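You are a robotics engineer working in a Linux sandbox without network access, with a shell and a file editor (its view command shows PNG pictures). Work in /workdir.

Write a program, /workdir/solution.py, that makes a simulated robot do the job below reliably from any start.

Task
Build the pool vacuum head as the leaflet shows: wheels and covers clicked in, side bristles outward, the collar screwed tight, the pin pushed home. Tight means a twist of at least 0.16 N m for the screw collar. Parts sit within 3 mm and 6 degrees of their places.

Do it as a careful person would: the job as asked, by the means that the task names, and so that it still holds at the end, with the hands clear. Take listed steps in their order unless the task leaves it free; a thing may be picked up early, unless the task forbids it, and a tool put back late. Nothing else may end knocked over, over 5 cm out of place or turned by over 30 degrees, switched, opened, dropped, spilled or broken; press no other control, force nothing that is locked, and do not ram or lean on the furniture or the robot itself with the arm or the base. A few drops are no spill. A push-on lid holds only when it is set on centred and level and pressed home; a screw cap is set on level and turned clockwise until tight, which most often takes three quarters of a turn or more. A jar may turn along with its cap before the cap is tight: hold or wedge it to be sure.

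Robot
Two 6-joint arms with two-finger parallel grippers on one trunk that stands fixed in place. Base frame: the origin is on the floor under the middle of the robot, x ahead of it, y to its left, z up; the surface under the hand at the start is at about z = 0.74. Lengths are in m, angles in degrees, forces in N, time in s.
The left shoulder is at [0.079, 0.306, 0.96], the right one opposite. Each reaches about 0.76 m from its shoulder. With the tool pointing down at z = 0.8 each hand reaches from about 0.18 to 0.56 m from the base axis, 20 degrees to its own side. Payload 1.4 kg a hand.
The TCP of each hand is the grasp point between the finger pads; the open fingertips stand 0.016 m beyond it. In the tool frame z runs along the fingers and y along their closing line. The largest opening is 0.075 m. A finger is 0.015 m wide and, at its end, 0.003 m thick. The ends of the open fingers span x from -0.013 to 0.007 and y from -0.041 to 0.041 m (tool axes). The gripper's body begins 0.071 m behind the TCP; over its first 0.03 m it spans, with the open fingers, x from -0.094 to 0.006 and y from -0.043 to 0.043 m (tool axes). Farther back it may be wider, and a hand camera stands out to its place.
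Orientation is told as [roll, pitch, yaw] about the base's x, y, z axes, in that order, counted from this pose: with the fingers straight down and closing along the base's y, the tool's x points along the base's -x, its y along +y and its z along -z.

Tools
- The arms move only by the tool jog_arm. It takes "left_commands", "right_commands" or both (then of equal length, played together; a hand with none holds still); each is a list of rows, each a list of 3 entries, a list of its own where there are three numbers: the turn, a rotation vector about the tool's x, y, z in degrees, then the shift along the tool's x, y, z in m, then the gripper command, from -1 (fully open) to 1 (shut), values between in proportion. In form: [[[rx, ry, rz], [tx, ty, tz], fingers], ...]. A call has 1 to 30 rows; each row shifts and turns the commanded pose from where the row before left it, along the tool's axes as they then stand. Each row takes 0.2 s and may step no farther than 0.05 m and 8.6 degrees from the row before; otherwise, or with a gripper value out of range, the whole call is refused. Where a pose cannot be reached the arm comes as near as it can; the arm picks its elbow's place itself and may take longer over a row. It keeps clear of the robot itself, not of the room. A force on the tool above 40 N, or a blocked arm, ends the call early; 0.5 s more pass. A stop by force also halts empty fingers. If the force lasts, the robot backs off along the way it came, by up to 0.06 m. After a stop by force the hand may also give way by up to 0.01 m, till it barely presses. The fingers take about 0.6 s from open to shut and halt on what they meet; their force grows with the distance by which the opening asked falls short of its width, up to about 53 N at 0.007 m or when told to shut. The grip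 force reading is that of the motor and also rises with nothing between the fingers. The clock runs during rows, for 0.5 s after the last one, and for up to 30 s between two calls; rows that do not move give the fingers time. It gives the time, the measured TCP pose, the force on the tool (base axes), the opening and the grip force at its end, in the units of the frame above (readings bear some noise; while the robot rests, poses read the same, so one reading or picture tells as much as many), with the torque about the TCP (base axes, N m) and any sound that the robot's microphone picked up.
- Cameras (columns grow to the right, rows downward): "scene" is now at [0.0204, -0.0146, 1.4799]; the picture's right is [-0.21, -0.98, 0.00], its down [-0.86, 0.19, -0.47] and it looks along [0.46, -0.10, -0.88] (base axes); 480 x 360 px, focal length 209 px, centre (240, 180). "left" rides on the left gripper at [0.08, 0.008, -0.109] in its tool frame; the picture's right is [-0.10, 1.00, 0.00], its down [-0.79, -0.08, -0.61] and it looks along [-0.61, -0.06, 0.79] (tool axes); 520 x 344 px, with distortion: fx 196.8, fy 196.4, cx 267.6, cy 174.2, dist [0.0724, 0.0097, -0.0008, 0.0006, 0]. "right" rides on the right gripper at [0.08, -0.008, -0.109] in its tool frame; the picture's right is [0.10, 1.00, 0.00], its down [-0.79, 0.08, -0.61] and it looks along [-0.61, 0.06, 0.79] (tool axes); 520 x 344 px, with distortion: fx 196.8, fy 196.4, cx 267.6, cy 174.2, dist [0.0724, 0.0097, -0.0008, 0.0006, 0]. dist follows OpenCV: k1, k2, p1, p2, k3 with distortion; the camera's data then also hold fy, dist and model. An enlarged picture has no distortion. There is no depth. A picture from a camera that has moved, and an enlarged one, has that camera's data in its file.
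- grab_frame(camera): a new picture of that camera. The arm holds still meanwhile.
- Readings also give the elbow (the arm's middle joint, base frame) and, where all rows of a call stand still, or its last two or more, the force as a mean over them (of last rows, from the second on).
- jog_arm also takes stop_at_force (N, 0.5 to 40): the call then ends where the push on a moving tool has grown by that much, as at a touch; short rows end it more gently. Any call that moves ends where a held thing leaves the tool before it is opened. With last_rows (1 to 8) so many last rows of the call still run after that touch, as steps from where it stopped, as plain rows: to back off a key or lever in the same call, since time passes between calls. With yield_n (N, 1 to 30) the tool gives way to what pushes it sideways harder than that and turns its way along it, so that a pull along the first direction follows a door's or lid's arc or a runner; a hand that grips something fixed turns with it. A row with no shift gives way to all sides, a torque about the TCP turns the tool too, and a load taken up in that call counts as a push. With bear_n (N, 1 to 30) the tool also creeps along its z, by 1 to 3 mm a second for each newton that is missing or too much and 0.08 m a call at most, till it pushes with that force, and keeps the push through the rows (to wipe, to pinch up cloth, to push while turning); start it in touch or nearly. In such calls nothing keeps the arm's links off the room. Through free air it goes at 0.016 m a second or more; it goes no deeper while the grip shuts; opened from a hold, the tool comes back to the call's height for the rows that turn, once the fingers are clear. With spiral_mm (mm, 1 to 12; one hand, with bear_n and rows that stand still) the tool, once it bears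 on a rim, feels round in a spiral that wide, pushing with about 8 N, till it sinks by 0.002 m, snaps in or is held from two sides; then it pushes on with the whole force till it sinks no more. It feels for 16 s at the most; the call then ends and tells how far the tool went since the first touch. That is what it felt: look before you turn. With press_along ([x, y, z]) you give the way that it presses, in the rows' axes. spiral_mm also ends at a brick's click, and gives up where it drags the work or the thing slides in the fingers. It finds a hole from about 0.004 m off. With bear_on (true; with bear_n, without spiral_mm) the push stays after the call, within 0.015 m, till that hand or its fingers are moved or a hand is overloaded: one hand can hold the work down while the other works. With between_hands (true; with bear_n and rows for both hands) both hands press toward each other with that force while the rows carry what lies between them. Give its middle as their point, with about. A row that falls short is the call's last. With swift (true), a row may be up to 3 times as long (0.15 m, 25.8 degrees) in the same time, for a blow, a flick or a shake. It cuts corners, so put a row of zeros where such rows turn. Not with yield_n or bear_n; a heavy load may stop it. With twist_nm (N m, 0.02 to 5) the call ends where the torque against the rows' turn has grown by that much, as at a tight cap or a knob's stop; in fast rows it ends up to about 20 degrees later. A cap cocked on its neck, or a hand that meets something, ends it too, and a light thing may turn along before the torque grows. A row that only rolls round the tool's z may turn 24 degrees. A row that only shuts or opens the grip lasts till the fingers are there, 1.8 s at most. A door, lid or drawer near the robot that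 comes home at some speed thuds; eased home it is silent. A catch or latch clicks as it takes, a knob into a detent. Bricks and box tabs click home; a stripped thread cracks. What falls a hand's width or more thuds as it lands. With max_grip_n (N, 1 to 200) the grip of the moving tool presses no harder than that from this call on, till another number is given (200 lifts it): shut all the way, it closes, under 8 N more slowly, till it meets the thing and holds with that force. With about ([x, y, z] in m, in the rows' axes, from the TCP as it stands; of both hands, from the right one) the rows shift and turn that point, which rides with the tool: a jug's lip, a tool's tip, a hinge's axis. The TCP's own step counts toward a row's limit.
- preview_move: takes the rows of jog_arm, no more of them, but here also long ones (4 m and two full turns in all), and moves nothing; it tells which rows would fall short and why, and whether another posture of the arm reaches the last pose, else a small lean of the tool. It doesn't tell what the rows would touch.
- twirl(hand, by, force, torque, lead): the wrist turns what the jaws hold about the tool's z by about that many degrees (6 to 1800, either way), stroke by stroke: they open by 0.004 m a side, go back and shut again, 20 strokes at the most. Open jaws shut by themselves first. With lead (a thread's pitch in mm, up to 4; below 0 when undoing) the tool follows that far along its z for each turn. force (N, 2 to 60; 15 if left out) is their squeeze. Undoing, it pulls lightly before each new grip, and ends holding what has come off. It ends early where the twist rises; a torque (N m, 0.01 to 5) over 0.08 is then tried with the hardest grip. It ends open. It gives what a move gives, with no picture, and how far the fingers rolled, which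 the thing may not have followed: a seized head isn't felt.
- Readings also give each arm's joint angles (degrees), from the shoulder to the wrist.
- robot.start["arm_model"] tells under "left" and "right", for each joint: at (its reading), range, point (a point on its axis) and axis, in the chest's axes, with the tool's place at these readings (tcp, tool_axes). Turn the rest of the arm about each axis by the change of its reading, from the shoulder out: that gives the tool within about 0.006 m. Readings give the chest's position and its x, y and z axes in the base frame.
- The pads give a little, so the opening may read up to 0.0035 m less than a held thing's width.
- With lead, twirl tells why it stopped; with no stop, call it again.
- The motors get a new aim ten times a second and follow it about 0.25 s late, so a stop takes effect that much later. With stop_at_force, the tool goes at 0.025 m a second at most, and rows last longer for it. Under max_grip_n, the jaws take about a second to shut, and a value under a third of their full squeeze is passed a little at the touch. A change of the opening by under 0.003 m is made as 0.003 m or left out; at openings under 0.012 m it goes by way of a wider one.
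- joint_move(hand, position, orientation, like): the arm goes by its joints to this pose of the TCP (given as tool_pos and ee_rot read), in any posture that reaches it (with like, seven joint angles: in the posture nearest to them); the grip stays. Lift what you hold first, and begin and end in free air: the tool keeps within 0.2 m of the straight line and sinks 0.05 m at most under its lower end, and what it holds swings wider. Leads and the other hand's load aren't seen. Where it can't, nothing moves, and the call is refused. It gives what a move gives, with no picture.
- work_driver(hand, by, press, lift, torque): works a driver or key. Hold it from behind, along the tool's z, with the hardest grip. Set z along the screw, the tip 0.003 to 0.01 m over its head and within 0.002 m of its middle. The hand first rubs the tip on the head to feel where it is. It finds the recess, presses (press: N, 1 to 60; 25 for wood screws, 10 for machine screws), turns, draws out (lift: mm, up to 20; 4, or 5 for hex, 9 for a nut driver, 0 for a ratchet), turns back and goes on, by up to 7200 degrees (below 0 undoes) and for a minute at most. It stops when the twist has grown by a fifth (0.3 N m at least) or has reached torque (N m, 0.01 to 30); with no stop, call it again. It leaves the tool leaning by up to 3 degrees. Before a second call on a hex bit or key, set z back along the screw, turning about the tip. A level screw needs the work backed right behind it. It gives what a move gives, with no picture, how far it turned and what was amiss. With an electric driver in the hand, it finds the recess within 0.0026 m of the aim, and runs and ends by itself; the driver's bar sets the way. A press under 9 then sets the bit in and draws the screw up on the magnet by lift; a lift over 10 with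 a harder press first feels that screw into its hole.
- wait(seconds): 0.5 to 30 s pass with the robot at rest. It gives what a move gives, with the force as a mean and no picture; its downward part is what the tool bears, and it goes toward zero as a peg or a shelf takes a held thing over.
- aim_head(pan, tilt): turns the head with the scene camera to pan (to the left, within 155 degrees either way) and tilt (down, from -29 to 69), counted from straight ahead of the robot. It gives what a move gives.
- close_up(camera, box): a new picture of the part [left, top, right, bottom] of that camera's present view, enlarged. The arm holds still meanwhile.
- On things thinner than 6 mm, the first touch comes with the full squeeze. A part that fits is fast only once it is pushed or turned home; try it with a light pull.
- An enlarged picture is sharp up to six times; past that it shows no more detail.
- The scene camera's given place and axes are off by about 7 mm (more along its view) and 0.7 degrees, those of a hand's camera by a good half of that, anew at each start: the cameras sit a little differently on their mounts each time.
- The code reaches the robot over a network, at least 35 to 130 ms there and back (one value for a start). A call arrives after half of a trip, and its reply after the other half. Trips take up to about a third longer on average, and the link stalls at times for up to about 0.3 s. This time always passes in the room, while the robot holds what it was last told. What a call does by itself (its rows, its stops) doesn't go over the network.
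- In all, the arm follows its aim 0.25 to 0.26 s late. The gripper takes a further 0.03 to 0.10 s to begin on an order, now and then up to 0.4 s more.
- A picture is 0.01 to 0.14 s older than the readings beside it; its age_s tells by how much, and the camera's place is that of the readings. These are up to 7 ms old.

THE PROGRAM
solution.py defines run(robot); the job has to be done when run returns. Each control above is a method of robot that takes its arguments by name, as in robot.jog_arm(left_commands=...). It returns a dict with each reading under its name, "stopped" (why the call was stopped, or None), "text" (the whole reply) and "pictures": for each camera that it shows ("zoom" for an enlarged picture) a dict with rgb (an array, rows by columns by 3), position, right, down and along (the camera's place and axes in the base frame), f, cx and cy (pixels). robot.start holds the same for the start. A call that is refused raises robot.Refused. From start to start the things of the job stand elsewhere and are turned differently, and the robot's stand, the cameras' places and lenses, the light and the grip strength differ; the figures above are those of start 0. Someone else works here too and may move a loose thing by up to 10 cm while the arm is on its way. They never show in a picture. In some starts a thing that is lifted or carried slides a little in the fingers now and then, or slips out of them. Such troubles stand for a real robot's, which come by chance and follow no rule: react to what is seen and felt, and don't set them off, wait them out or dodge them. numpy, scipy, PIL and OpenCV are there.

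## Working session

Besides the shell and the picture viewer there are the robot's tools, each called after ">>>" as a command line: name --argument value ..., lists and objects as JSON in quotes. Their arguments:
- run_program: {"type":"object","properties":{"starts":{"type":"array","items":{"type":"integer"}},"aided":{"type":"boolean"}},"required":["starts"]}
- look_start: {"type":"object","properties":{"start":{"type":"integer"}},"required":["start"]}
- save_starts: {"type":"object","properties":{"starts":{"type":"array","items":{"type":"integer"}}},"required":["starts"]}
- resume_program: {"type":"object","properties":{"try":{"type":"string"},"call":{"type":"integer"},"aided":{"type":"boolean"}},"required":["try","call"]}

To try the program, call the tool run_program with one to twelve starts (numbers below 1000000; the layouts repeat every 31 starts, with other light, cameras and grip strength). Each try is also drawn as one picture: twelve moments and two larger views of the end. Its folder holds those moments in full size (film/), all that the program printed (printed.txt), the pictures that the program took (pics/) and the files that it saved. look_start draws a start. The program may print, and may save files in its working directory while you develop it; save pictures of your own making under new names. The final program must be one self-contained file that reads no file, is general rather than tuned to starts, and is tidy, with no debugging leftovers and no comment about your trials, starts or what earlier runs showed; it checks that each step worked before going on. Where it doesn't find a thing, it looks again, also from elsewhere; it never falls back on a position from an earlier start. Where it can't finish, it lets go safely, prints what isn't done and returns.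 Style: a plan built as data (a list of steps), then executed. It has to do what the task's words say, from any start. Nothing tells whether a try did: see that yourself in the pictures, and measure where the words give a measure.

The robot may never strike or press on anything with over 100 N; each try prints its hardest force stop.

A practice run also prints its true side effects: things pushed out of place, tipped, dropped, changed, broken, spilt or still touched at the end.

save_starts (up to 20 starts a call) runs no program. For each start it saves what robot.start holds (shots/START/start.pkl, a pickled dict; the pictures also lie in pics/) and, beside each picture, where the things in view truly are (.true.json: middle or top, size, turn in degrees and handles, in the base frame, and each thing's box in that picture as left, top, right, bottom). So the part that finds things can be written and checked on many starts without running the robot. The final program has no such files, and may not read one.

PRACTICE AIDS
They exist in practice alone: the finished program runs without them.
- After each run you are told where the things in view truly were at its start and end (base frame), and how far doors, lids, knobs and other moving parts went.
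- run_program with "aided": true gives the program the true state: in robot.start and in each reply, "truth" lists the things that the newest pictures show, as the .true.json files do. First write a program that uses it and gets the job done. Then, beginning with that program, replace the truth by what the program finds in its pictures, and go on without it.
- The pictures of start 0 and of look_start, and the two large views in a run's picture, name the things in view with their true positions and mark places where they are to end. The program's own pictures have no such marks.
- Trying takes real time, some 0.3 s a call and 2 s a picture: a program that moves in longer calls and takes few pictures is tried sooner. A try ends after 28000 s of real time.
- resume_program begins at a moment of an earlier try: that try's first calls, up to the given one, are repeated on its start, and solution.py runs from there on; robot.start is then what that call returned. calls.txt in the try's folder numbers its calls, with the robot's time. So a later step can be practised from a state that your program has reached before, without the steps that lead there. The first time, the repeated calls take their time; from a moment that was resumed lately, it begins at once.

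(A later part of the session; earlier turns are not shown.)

View /workdir/runs/030_start219/film.png

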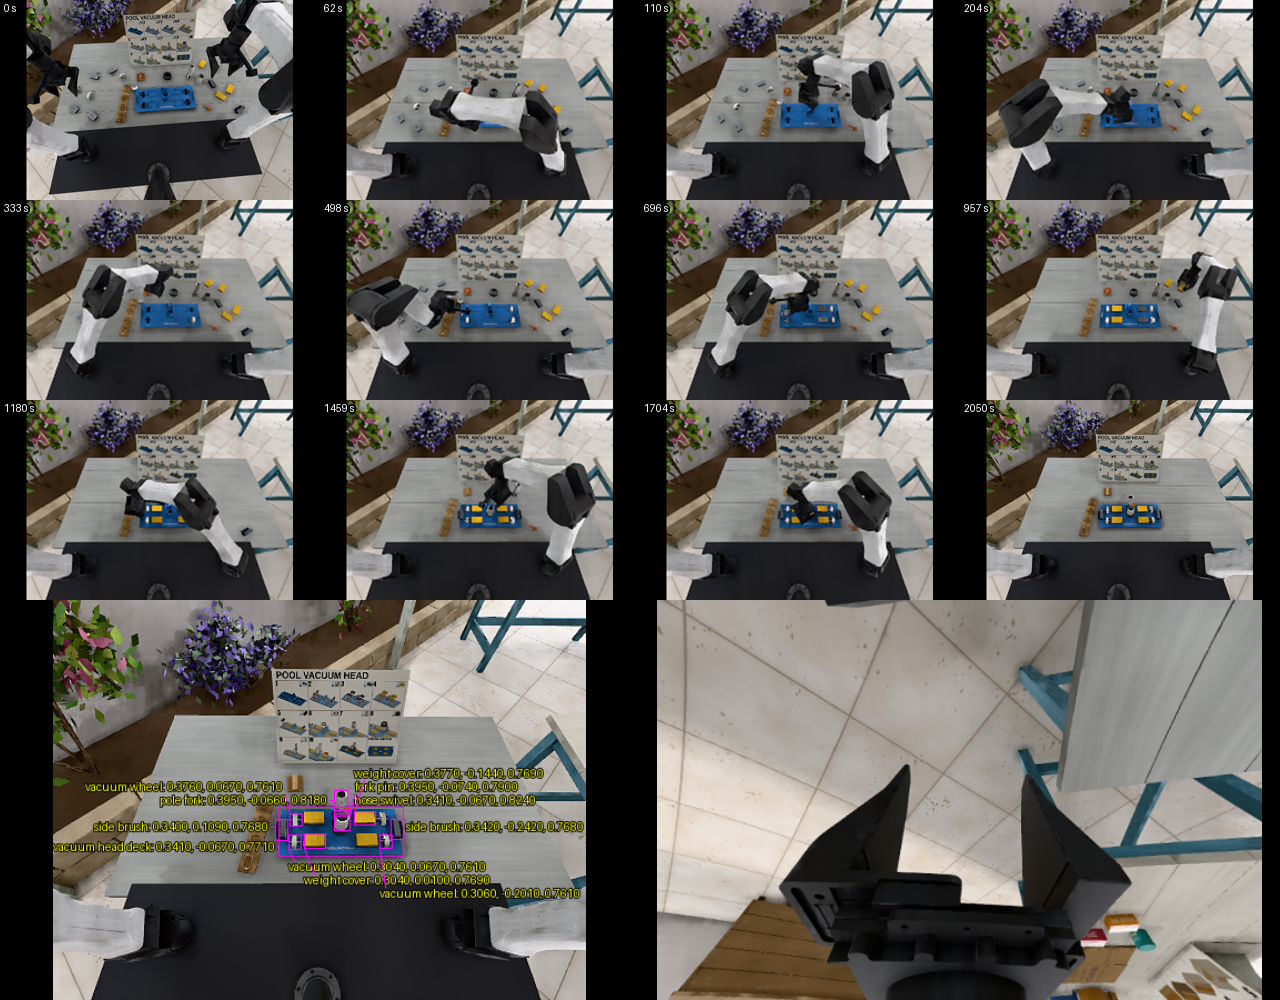

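```bash
cd /workdir; cat tools/lg.sh; for d in runs/030_*; do echo "== $d"; grep -h "TROUBLE\|STOPPED\|HEARD pop" $d/log.txt | cut -c1-170; done; echo; grep -B22 -A12 "HEARD.*pop" runs/030_start224/log.txt | grep -v "   fit" | cut -c1-170
```

```text
#!/bin/bash
# lg.sh run from to [pattern to drop]
awk -v a=$2 -v b=$3 '$2>=a && $2<=b' runs/$1/log.txt | grep -vE "${4:- fit }" | sed -E 's/ +/ /g; s/\[ /[/g; s/\. /.0 /g' | cut -c1-150
== runs/030_start219
 184   364 STOPPED stopped in row 6 (left hand): the arm was blocked; the commanded pose is now the measured one | time: 363.6 left_tool_pos: [0.3756, -0.1961, 0.7816] le
 238   455 TROUBLE Halted('something holds the hand back') 
 775  1303 STOPPED stopped in row 8 (left hand): the held thing left the tool; the commanded pose is now the measured one | time: 1302.9 left_tool_pos: [0.3355, -0.0564, 
 776  1304 TROUBLE AttributeError("'NoneType' object has no attribute 'tool'") Traceback (most recent call last):
 947  1619 STOPPED stopped in row 5 (right hand): the torque grew by the amount asked; the commanded pose is now the measured one | time: 1618.6 left_tool_pos: [-0.0045, 
1017  1815 STOPPED stopped in row 30 (right hand): the torque grew by the amount asked; the commanded pose is now the measured one | time: 1815.0 left_tool_pos: [-0.0045,
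== runs/030_start221
 676  1137 TROUBLE Halted('something holds the hand back') 
 838  1356 TROUBLE Halted('something holds the hand back') 
1276  2130 STOPPED stopped in row 7 (right hand): the torque grew by the amount asked; the commanded pose is now the measured one | time: 2130.2 left_tool_pos: [-0.0039, 
== runs/030_start224
 187   367 HEARD pop
 495   848 TROUBLE Lost('the cover is not where it was') 
 965  1627 STOPPED stopped in row 30 (right hand): the torque grew by the amount asked; the commanded pose is now the measured one | time: 1627.4 left_tool_pos: [-0.0047,
 976  1655 STOPPED stopped in row 29 (right hand): the torque grew by the amount asked; the commanded pose is now the measured one | time: 1655.3 left_tool_pos: [-0.0047,
1012  1742 STOPPED stopped in row 30 (right hand): the torque grew by the amount asked; the commanded pose is now the measured one | time: 1742.1 left_tool_pos: [-0.0047,
1055  1853 STOPPED stopped in row 25 (right hand): the torque grew by the amount asked; the commanded pose is now the measured one | time: 1853.4 left_tool_pos: [-0.0047,
1079  1910 STOPPED stopped in row 9 (right hand): the torque grew by the amount asked; the commanded pose is now the measured one | time: 1910.2 left_tool_pos: [-0.0046, 
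== runs/030_start226
 237   434 TROUBLE Lost('the wheel is not where it was') 
 905  1526 STOPPED stopped in row 26 (right hand): the torque grew by the amount asked; the commanded pose is now the measured one | time: 1525.6 left_tool_pos: [-0.0049,
 967  1691 STOPPED stopped in row 22 (right hand): the torque grew by the amount asked; the commanded pose is now the measured one | time: 1690.7 left_tool_pos: [-0.0049,
 988  1744 STOPPED stopped in row 25 (right hand): the torque grew by the amount asked; the commanded pose is now the measured one | time: 1743.8 left_tool_pos: [-0.0049,
== runs/030_start227
 982  1564 TROUBLE Trouble('the cover does not go in') 
1288  2050 STOPPED stopped in row 6 (right hand): the torque grew by the amount asked; the commanded pose is now the measured one | time: 2050.3 left_tool_pos: [-0.0048, 
1310  2093 STOPPED stopped in row 4 (right hand): the torque grew by the amount asked; the commanded pose is now the measured one | time: 2093.2 left_tool_pos: [-0.0047, 
1321  2107 STOPPED stopped in row 4 (right hand): the torque grew by the amount asked; the commanded pose is now the measured one | time: 2106.7 left_tool_pos: [-0.0047, 
1344  2155 STOPPED stopped in row 13 (right hand): the torque grew by the amount asked; the commanded pose is now the measured one | time: 2155.2 left_tool_pos: [-0.0048,
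1365  2198 STOPPED stopped in row 5 (right hand): the torque grew by the amount asked; the commanded pose is now the measured one | time: 2198.5 left_tool_pos: [-0.0048, 
1386  2242 STOPPED stopped in row 8 (right hand): the torque grew by the amount asked; the commanded pose is now the measured one | time: 2241.7 left_tool_pos: [-0.0048, 
1399  2260 STOPPED stopped in row 5 (right hand): the torque grew by the amount asked; the commanded pose is now the measured one | time: 2259.7 left_tool_pos: [-0.0048, 
1419  2298 STOPPED stopped in row 4 (right hand): the torque grew by the amount asked; the commanded pose is now the measured one | time: 2298.5 left_tool_pos: [-0.0047, 
1440  2341 STOPPED stopped in row 4 (right hand): the torque grew by the amount asked; the commanded pose is now the measured one | time: 2341.1 left_tool_pos: [-0.0047, 
1459  2378 STOPPED stopped in row 4 (right hand): the torque grew by the amount asked; the commanded pose is now the measured one | time: 2378.4 left_tool_pos: [-0.0048, 
1488  2443 STOPPED stopped in row 5 (right hand): the torque grew by the amount asked; the commanded pose is now the measured one | time: 2442.9 left_tool_pos: [-0.0047, 
1500  2458 STOPPED stopped in row 4 (right hand): the torque grew by the amount asked; the commanded pose is now the measured one | time: 2458.3 left_tool_pos: [-0.0047, 
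1512  2480 STOPPED stopped in row 25 (right hand): the torque grew by the amount asked; the commanded pose is now the measured one | time: 2480.5 left_tool_pos: [-0.0047,
1756  2810 TROUBLE Trouble('the fork does not go in') 
== runs/030_start233
 940  1637 STOPPED stopped in row 9 (left hand): the torque grew by the amount asked; the commanded pose is now the measured one | time: 1637.4 left_tool_pos: [0.3769, 0.
 951  1662 STOPPED stopped in row 30 (left hand): the torque grew by the amount asked; the commanded pose is now the measured one | time: 1661.9 left_tool_pos: [0.3751, 0
== runs/030_start234
 296   542 TROUBLE Halted('something holds the hand back') 
 731  1191 TROUBLE Trouble('the brush has turned too far in the fingers') 
 958  1540 TROUBLE Trouble('the collar is not in its seat') 
1082  1786 STOPPED stopped in row 4 (left hand): the torque grew by the amount asked; the commanded pose is now the measured one | time: 1785.5 left_tool_pos: [0.3731, -0
1154  1958 STOPPED stopped in row 6 (left hand): the torque grew by the amount asked; the commanded pose is now the measured one | time: 1958.4 left_tool_pos: [0.3723, -0
== runs/030_start236
1173  1858 STOPPED stopped in row 6 (right hand): the torque grew by the amount asked; the commanded pose is now the measured one | time: 1858.4 left_tool_pos: [-0.0043, 
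1195  1902 STOPPED stopped in row 9 (right hand): the torque grew by the amount asked; the commanded pose is now the measured one | time: 1902.2 left_tool_pos: [-0.0043, 
1207  1919 STOPPED stopped in row 5 (right hand): the torque grew by the amount asked; the commanded pose is now the measured one | time: 1919.2 left_tool_pos: [-0.0043, 
1227  1960 STOPPED stopped in row 5 (right hand): the torque grew by the amount asked; the commanded pose is now the measured one | time: 1959.8 left_tool_pos: [-0.0043, 
1238  1978 STOPPED stopped in row 13 (right hand): the torque grew by the amount asked; the commanded pose is now the measured one | time: 1977.5 left_tool_pos: [-0.0043,
1249  1995 STOPPED stopped in row 7 (right hand): the torque grew by the amount asked; the commanded pose is now the measured one | time: 1995.1 left_tool_pos: [-0.0043, 
1285  2087 STOPPED stopped in row 5 (right hand): the torque grew by the amount asked; the commanded pose is now the measured one | time: 2087.4 left_tool_pos: [-0.0044, 
1322  2181 STOPPED stopped in row 5 (right hand): the torque grew by the amount asked; the commanded pose is now the measured one | time: 2181.3 left_tool_pos: [-0.0044, 
1334  2199 STOPPED stopped in row 6 (right hand): the torque grew by the amount asked; the commanded pose is now the measured one | time: 2198.8 left_tool_pos: [-0.0044, 
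1345  2215 STOPPED stopped in row 5 (right hand): the torque grew by the amount asked; the commanded pose is now the measured one | time: 2214.6 left_tool_pos: [-0.0044, 
1357  2231 STOPPED stopped in row 5 (right hand): the torque grew by the amount asked; the commanded pose is now the measured one | time: 2231.0 left_tool_pos: [-0.0044, 
1378  2275 STOPPED stopped in row 8 (right hand): the torque grew by the amount asked; the commanded pose is now the measured one | time: 2274.9 left_tool_pos: [-0.0044, 
== runs/030_start238
 880  1510 STOPPED stopped in row 4 (right hand): the torque grew by the amount asked; the commanded pose is now the measured one | time: 1509.8 left_tool_pos: [-0.0043, 
 916  1597 STOPPED stopped in row 4 (right hand): the torque grew by the amount asked; the commanded pose is now the measured one | time: 1596.7 left_tool_pos: [-0.0044, 
 927  1612 STOPPED stopped in row 4 (right hand): the torque grew by the amount asked; the commanded pose is now the measured one | time: 1612.2 left_tool_pos: [-0.0046, 
 938  1628 STOPPED stopped in row 4 (right hand): the torque grew by the amount asked; the commanded pose is now the measured one | time: 1627.5 left_tool_pos: [-0.0046, 
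 949  1643 STOPPED stopped in row 4 (right hand): the torque grew by the amount asked; the commanded pose is now the measured one | time: 1642.6 left_tool_pos: [-0.0046, 
 968  1684 STOPPED stopped in row 4 (right hand): the torque grew by the amount asked; the commanded pose is now the measured one | time: 1683.6 left_tool_pos: [-0.0044, 
1019  1828 STOPPED stopped in row 5 (right hand): the torque grew by the amount asked; the commanded pose is now the measured one | time: 1828.2 left_tool_pos: [-0.0043, 
1030  1849 STOPPED stopped in row 21 (right hand): the torque grew by the amount asked; the commanded pose is now the measured one | time: 1849.3 left_tool_pos: [-0.0043,
== runs/030_start240
1022  1736 STOPPED stopped in row 5 (right hand): the torque grew by the amount asked; the commanded pose is now the measured one | time: 1735.9 left_tool_pos: [-0.0052, 
== runs/030_start242
 171   342 TROUBLE Halted('the left forearm leant on something, up to 5 N') 
 197   391 TROUBLE Halted('the left forearm leant on something, up to 6 N') 
 653  1104 TROUBLE Lost('the cover is not where it was') 
 981  1600 TROUBLE Trouble('the ring is out of reach') 
1075  1738 TROUBLE Trouble('the collar is out of reach') 
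1274  2174 STOPPED stopped in row 8 (right hand): the torque grew by the amount asked; the commanded pose is now the measured one | time: 2173.8 left_tool_pos: [-0.0052, 
== runs/030_start246
 450   760 TROUBLE Trouble('the weight is not in its seat') 
1041  1850 STOPPED stopped in row 6 (right hand): the torque grew by the amount asked; the commanded pose is now the measured one | time: 1850.0 left_tool_pos: [-0.0047, 

 160   328 held 0.52 [-0.8  0.1  0.4 -0.5  0.  -1.2] w 13.3
 160   328 place True [ 429.7 -132.9  785.7] q [ 26.1  29.8 116.5   4.7 101.8  27.4]
 164   336 standing 73.6 [1.2 0.7] [ 0.1 -0.3 -0.4]
 167   339 standing 35.5 [4.  1.7] [ 0.2 -0.8 -0.1]
 169   342 trim 2 [ 0.   1.   0.   0.1 -0.4 -0. ]
 171   345 held 0.57 [ 0.5 -0.3 -1.2  0.6 -0.   0.2] w 13.1
 171   345 standing 20.1 [-3.4 -1.5] [-1.2  1.4 -0.5]
 171   345 GATE 26.3 aim [0. 0.] passed
 175   351 trim 4 [ 0.   1.2  0.   0.3  0.2 -0. ]
 177   354 standing 8.7 [-2.4 -1.2] [-1.5  1.8 -0.2]
 177   354 GATE 16.5 aim [0. 0.] passed
 181   360 trim 4 [ 0.   0.1  0.  -0.3  0.1 -0.3]
 183   362 standing 3.2 [ 0.1 -0.4] [-1.2  1.9  0.4]
 183   362 GATE 10 aim [0. 0.] passed
 184   364 press 10 [ 1.3  0.5 14.4]
 185   364 HEARD snap
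 185   366 press 20 [-0.6 -0.3 22.1]
 187   367 HEARD pop
 190   371 SEATED wheel 0.63 0.65 [-0.1 -0.3  0.1  0.3 -0.   0.6] [-0.5 -0.4  0.4] snappop
 190   371 best hold -0.5 1 right [ 26.9  42.2  87.4  46.1  83.9 -59.2] [ 26.9  42.2  87.4  46.1  83.9 -59.2]
 196   381 trim 0 [ 0.   1.4  0.  -0.5 -0.1  0.1]
 198   384 trim 0 [ 0.  -0.1  0.   0.3 -0.2  0. ]
 200   386 HEARD snap
 200   388 tamp 15 [ 3.7  1.4 18.9] [-1.5 -0.3 -8.1]
 202   391 STATE 02
 202   391 STEP 3 fit the wheel no. 3 real 1087 cpu 57
 209   409 take wheel left 0.1 at [458.3 448.  759.9] w 0.0141 q [-16.1  58.6  62.2  61.5  91.3 -26.7]
```

```bash
cd /workdir; for d in 234 219 221; do echo "== $d"; grep -B9 -A7 "holds the hand back" runs/030_start$d/log.txt | cut -c1-170; done; echo == 246; grep -B16 -A22 "TROUBLE" runs/030_start246/log.txt | grep -v "   fit" | cut -c1-170
```

```text
== 234
 266   492    fit 85 held wheel 0.54 [265.3 139.6 781.9]
 266   492 held 0.54 [-0.4 -0.1 -0.1 -0.2 -0.2  0.1] w 38.6
 266   492 place False [433.6 275.3 767.7] q [  9.8  47.4  87.9  45.6  92.3 -21.5]
 270   500    fit 86 held wheel 0.5 [432.9 275.1 774.3]
 280   518    fit 87 inspect wheel [1.35, 0.52] [430.1 276.9 755.3]
 280   518 take wheel left 3.7 at [430.1 276.9 755.3] w 0.0141 q [-17.1  39.  148.5 -56.1  52.4  58.2]
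 282   522    fit 88 inspect wheel [1.14, 0.48] [429.6 276.1 755. ]
 284   524    fit 89 inspect wheel [1.26, 0.6] [431.3 275.  754.9]
 296   542 trim 11 [ 0.   3.4  0.  -9.6 -1.6  1.5]
 296   542 TROUBLE Halted('something holds the hand back') 
 309   552 overview 0.50 [-0.7  0.7  0.2  0.1  0.1 -0.1]
 314   577    fit 90 inspect wheel [1.44, 0.53] [432.1 277.1 755.8]
 314   577 take wheel left 3.7 at [432.1 277.1 755.8] w 0.0141 q [-17.   39.  148.1 -55.8  52.4  58.3]
 316   582    fit 91 inspect wheel [1.27, 0.47] [431.3 274.2 755. ]
 318   584    fit 92 inspect wheel [1.15, 0.55] [433.5 274.5 754.8]
 322   590 trim 4 [ 0.  -0.3  0.   0.3 -0.  -0.3]
 323   591 grip 13.2 14.1 55.2
== 219
 224   423 HEARD snap
 224   425 press 20 [ 1.6 -0.7 24.5]
 227   430 STATE 03
 227   430 STEP 4 fit the wheel no. 4 real 1183 cpu 61
 233   446    fit 71 inspect wheel [1.37, 0.47] [429.2 124.9 756.3]
 233   446 take wheel left 6.0 at [429.2 124.9 756.3] w 0.0141 q [ 24.7  43.6 153.4 -72.1 102.4 103.5]
 235   450    fit 72 inspect wheel [1.33, 0.43] [428.9 124.4 756.8]
 237   453    fit 73 inspect wheel [1.01, 0.44] [430.  125.9 756.1]
 238   455 trim 1 [  0.   13.7   0.  -21.5   2.1  -0.3]
 238   455 TROUBLE Halted('something holds the hand back') 
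 252   468 overview 0.51 [ 0.1 -0.  -0.5  0.1 -0.   0.1]
 258   501    fit 74 inspect wheel [1.3, 0.45] [431.8 124.7 756.2]
 258   501 take wheel left 6.1 at [431.8 124.7 756.2] w 0.0141 q [ 24.9  43.8 153.  -72.3 101.4 104.1]
 260   507    fit 75 inspect wheel [1.35, 0.44] [432.3 125.3 756. ]
 262   509    fit 76 inspect wheel [1.18, 0.53] [433.4 124.5 756.1]
 266   517 trim 4 [ 0.  -0.   0.   0.8  0.8 -0.2]
 267   519 grip 13.100000000000001 14.1 47.7
== 221
 664  1114 HEARD snap
 664  1116 press 20 [-0.9 -1.  23.8]
 667  1121 STATE 11
 667  1121 STEP 12 fit the cover no. 4 real 2931 cpu 115
 671  1129    fit 206 inspect cover [2.41, 0.65] [ 665.7 -467.5  746.2]
 671  1129 take cover right 4.8 at [ 665.7 -467.5  746.2] w 0.0368 q [-17.5  74.3  37.9  33.3  90.4   2.3]
 673  1133    fit 207 inspect cover [2.45, 0.67] [ 670.4 -469.2  747.4]
 675  1136    fit 208 inspect cover [2.25, 0.58] [ 671.2 -470.1  746.3]
 676  1137 trim 1 [ 0.  18.1  0.   6.2  0.2  0.1]
 676  1137 TROUBLE Halted('something holds the hand back') 
 689  1148 overview 0.47 [-0.4  0.5  0.  -0.3  0.2  0.1]
 694  1165    fit 209 inspect cover [2.36, 0.62] [ 665.7 -468.3  746.7]
 694  1165 take cover right 4.7 at [ 665.7 -468.3  746.7] w 0.0368 q [-17.5  74.5  37.5  33.5  90.6   2.4]
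 696  1170    fit 210 inspect cover [2.41, 0.64] [ 670.  -469.9  746.2]
 698  1172    fit 211 inspect cover [2.24, 0.59] [ 673.2 -469.6  746.5]
 702  1179 trim 4 [ 0.  -2.4  0.   0.9  1.9 -0. ]
 703  1181 grip 36.1 36.8 34.2
--
 818  1321 HEARD snap
 818  1323 press 20 [ 3.3  1.3 22.3]
 821  1328 STATE 12
 821  1328 STEP 13 fit the brush no. 1 real 3427 cpu 133
 827  1341    fit 257 inspect brush [2.44, 0.73] [ 682.8 -340.9  752.1]
 827  1341 take brush right 4.5 at [ 682.8 -340.9  752.1] w 0.057 q [-5.2 71.7 41.6 33.1 91.5  4.5]
 829  1344    fit 258 inspect brush [2.38, 0.67] [ 683.6 -339.9  751.9]
 831  1346    fit 259 inspect brush [2.28, 0.63] [ 682.1 -339.4  752.1]
 838  1356 trim 7 [  0.   -2.    0.  -15.4  -1.9   1.4]
 838  1356 TROUBLE Halted('something holds the hand back') 
 852  1367 overview 0.46 [ 1.4 -2.   0.8 -0.3  0.2  0.1]
 857  1387    fit 260 inspect brush [2.43, 0.72] [ 683.2 -339.2  752.2]
 857  1387 take brush right 4.4 at [ 683.2 -339.2  752.2] w 0.057 q [-5.  72.  40.9 33.6 91.6  4.5]
 859  1390    fit 261 inspect brush [2.39, 0.68] [ 683.8 -338.6  752. ]
 861  1392    fit 262 inspect brush [2.31, 0.64] [ 683.  -338.4  751.9]
 861  1392 trim 0 [ 0.   1.9  0.   0.4 -1.8  1. ]
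 862  1394 grip 56.7 57.0 44.7
== 246
 431   739 held 0.64 [-0.1 -0.1  0.   0.1  0.2  0.1] w 29.6
 431   739 place True [368.3  71.3 781.4] q [ 41.4  49.4  82.8  55.5  94.6 -45.3]
 435   744 standing 58.1 [-1.1 -2.4] [ 0.3  0.4 -0.2]
 438   747 held 0.52 [-0.1 -0.   0.5  0.  -1.7  0.1] w 29.6
 438   747 standing 13.7 [ 1.1 -4.6] [-2.7 -0.8 -0.3]
 441   749 standing 12.9 [ 3.7 -2.2] [-1.1 -0.4  0.7]
 442   751 trim 1 [ 0.   1.5  0.   0.1  0.  -0.3]
 444   754 standing 2.1 [-1.   0.6] [-0.4  0.8  0. ]
 444   754 GATE 5 aim [0. 0.] passed
 445   756 press 6 [-1.9  0.6  6.2]
 450   760 SEATED weight 0.67 0.69 [ 0.   0.2 -1.5  3.2  0.4  1.4] [ 0.1  0.8 -0.1] 
 450   760 TROUBLE Trouble('the weight is not in its seat') 
 456   769 take weight left 0.0 at [368.5  75.7 765.7] w 0.0296 q [ 39.8  45.9  87.8  50.5  91.3 -45.9]
 460   774 trim 0 [ 0.   0.   0.   1.1 -1.4 -0.3]
 461   776 grip 29.6 29.6 45.1
 463   779 held 0.56 [-0.8 -0.   0.9  1.  -0.2  1. ] w 29.6
 463   779 place True [367.8  75.4 782.5] q [ 37.4  41.   95.1  43.3  85.6 -48.6]
 467   782 standing 57.5 [-1.1  0. ] [-0.1  0.   0.1]
 470   785 standing 15.0 [ 2.6 -2.7] [-0.4 -0.3  0.3]
 474   791 trim 4 [ 0.   0.4  0.  -0.4 -0.5 -0.3]
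 476   793 standing 1.1 [-0.4  0.5] [ 1.   0.6 -0.1]
 476   793 GATE 5 aim [0. 0.] passed
 477   795 press 6 [-1.2 -0.3  6.7]
 482   800 SEATED weight 0.69 0.71 [-0.1 -0.1 -1.7 -0.2 -0.4  0.1] [-0.2 -0.6 -2.5] 
 482   800 STATE 07
 482   800 STEP 8 fit the weight no. 4 real 2269 cpu 98
```

```bash
cd /workdir; ls; ls src; wc -l src/*.py; grep -n "draw_back" src/*.py
```

```text
dev
pics
runs
shots
solution.py
src
start0
tmp
tools
a_geometry.py
b_models.py
c_vision.py
d_arm.py
e_bench.py
f_plan.py
g_job.py
h_steps.py
   187 src/a_geometry.py
   325 src/b_models.py
   361 src/c_vision.py
   356 src/d_arm.py
   276 src/e_bench.py
   309 src/f_plan.py
   620 src/g_job.py
   233 src/h_steps.py
  2667 total
src/g_job.py:534:    def draw_back(self):
src/g_job.py:553:            self.draw_back()
```

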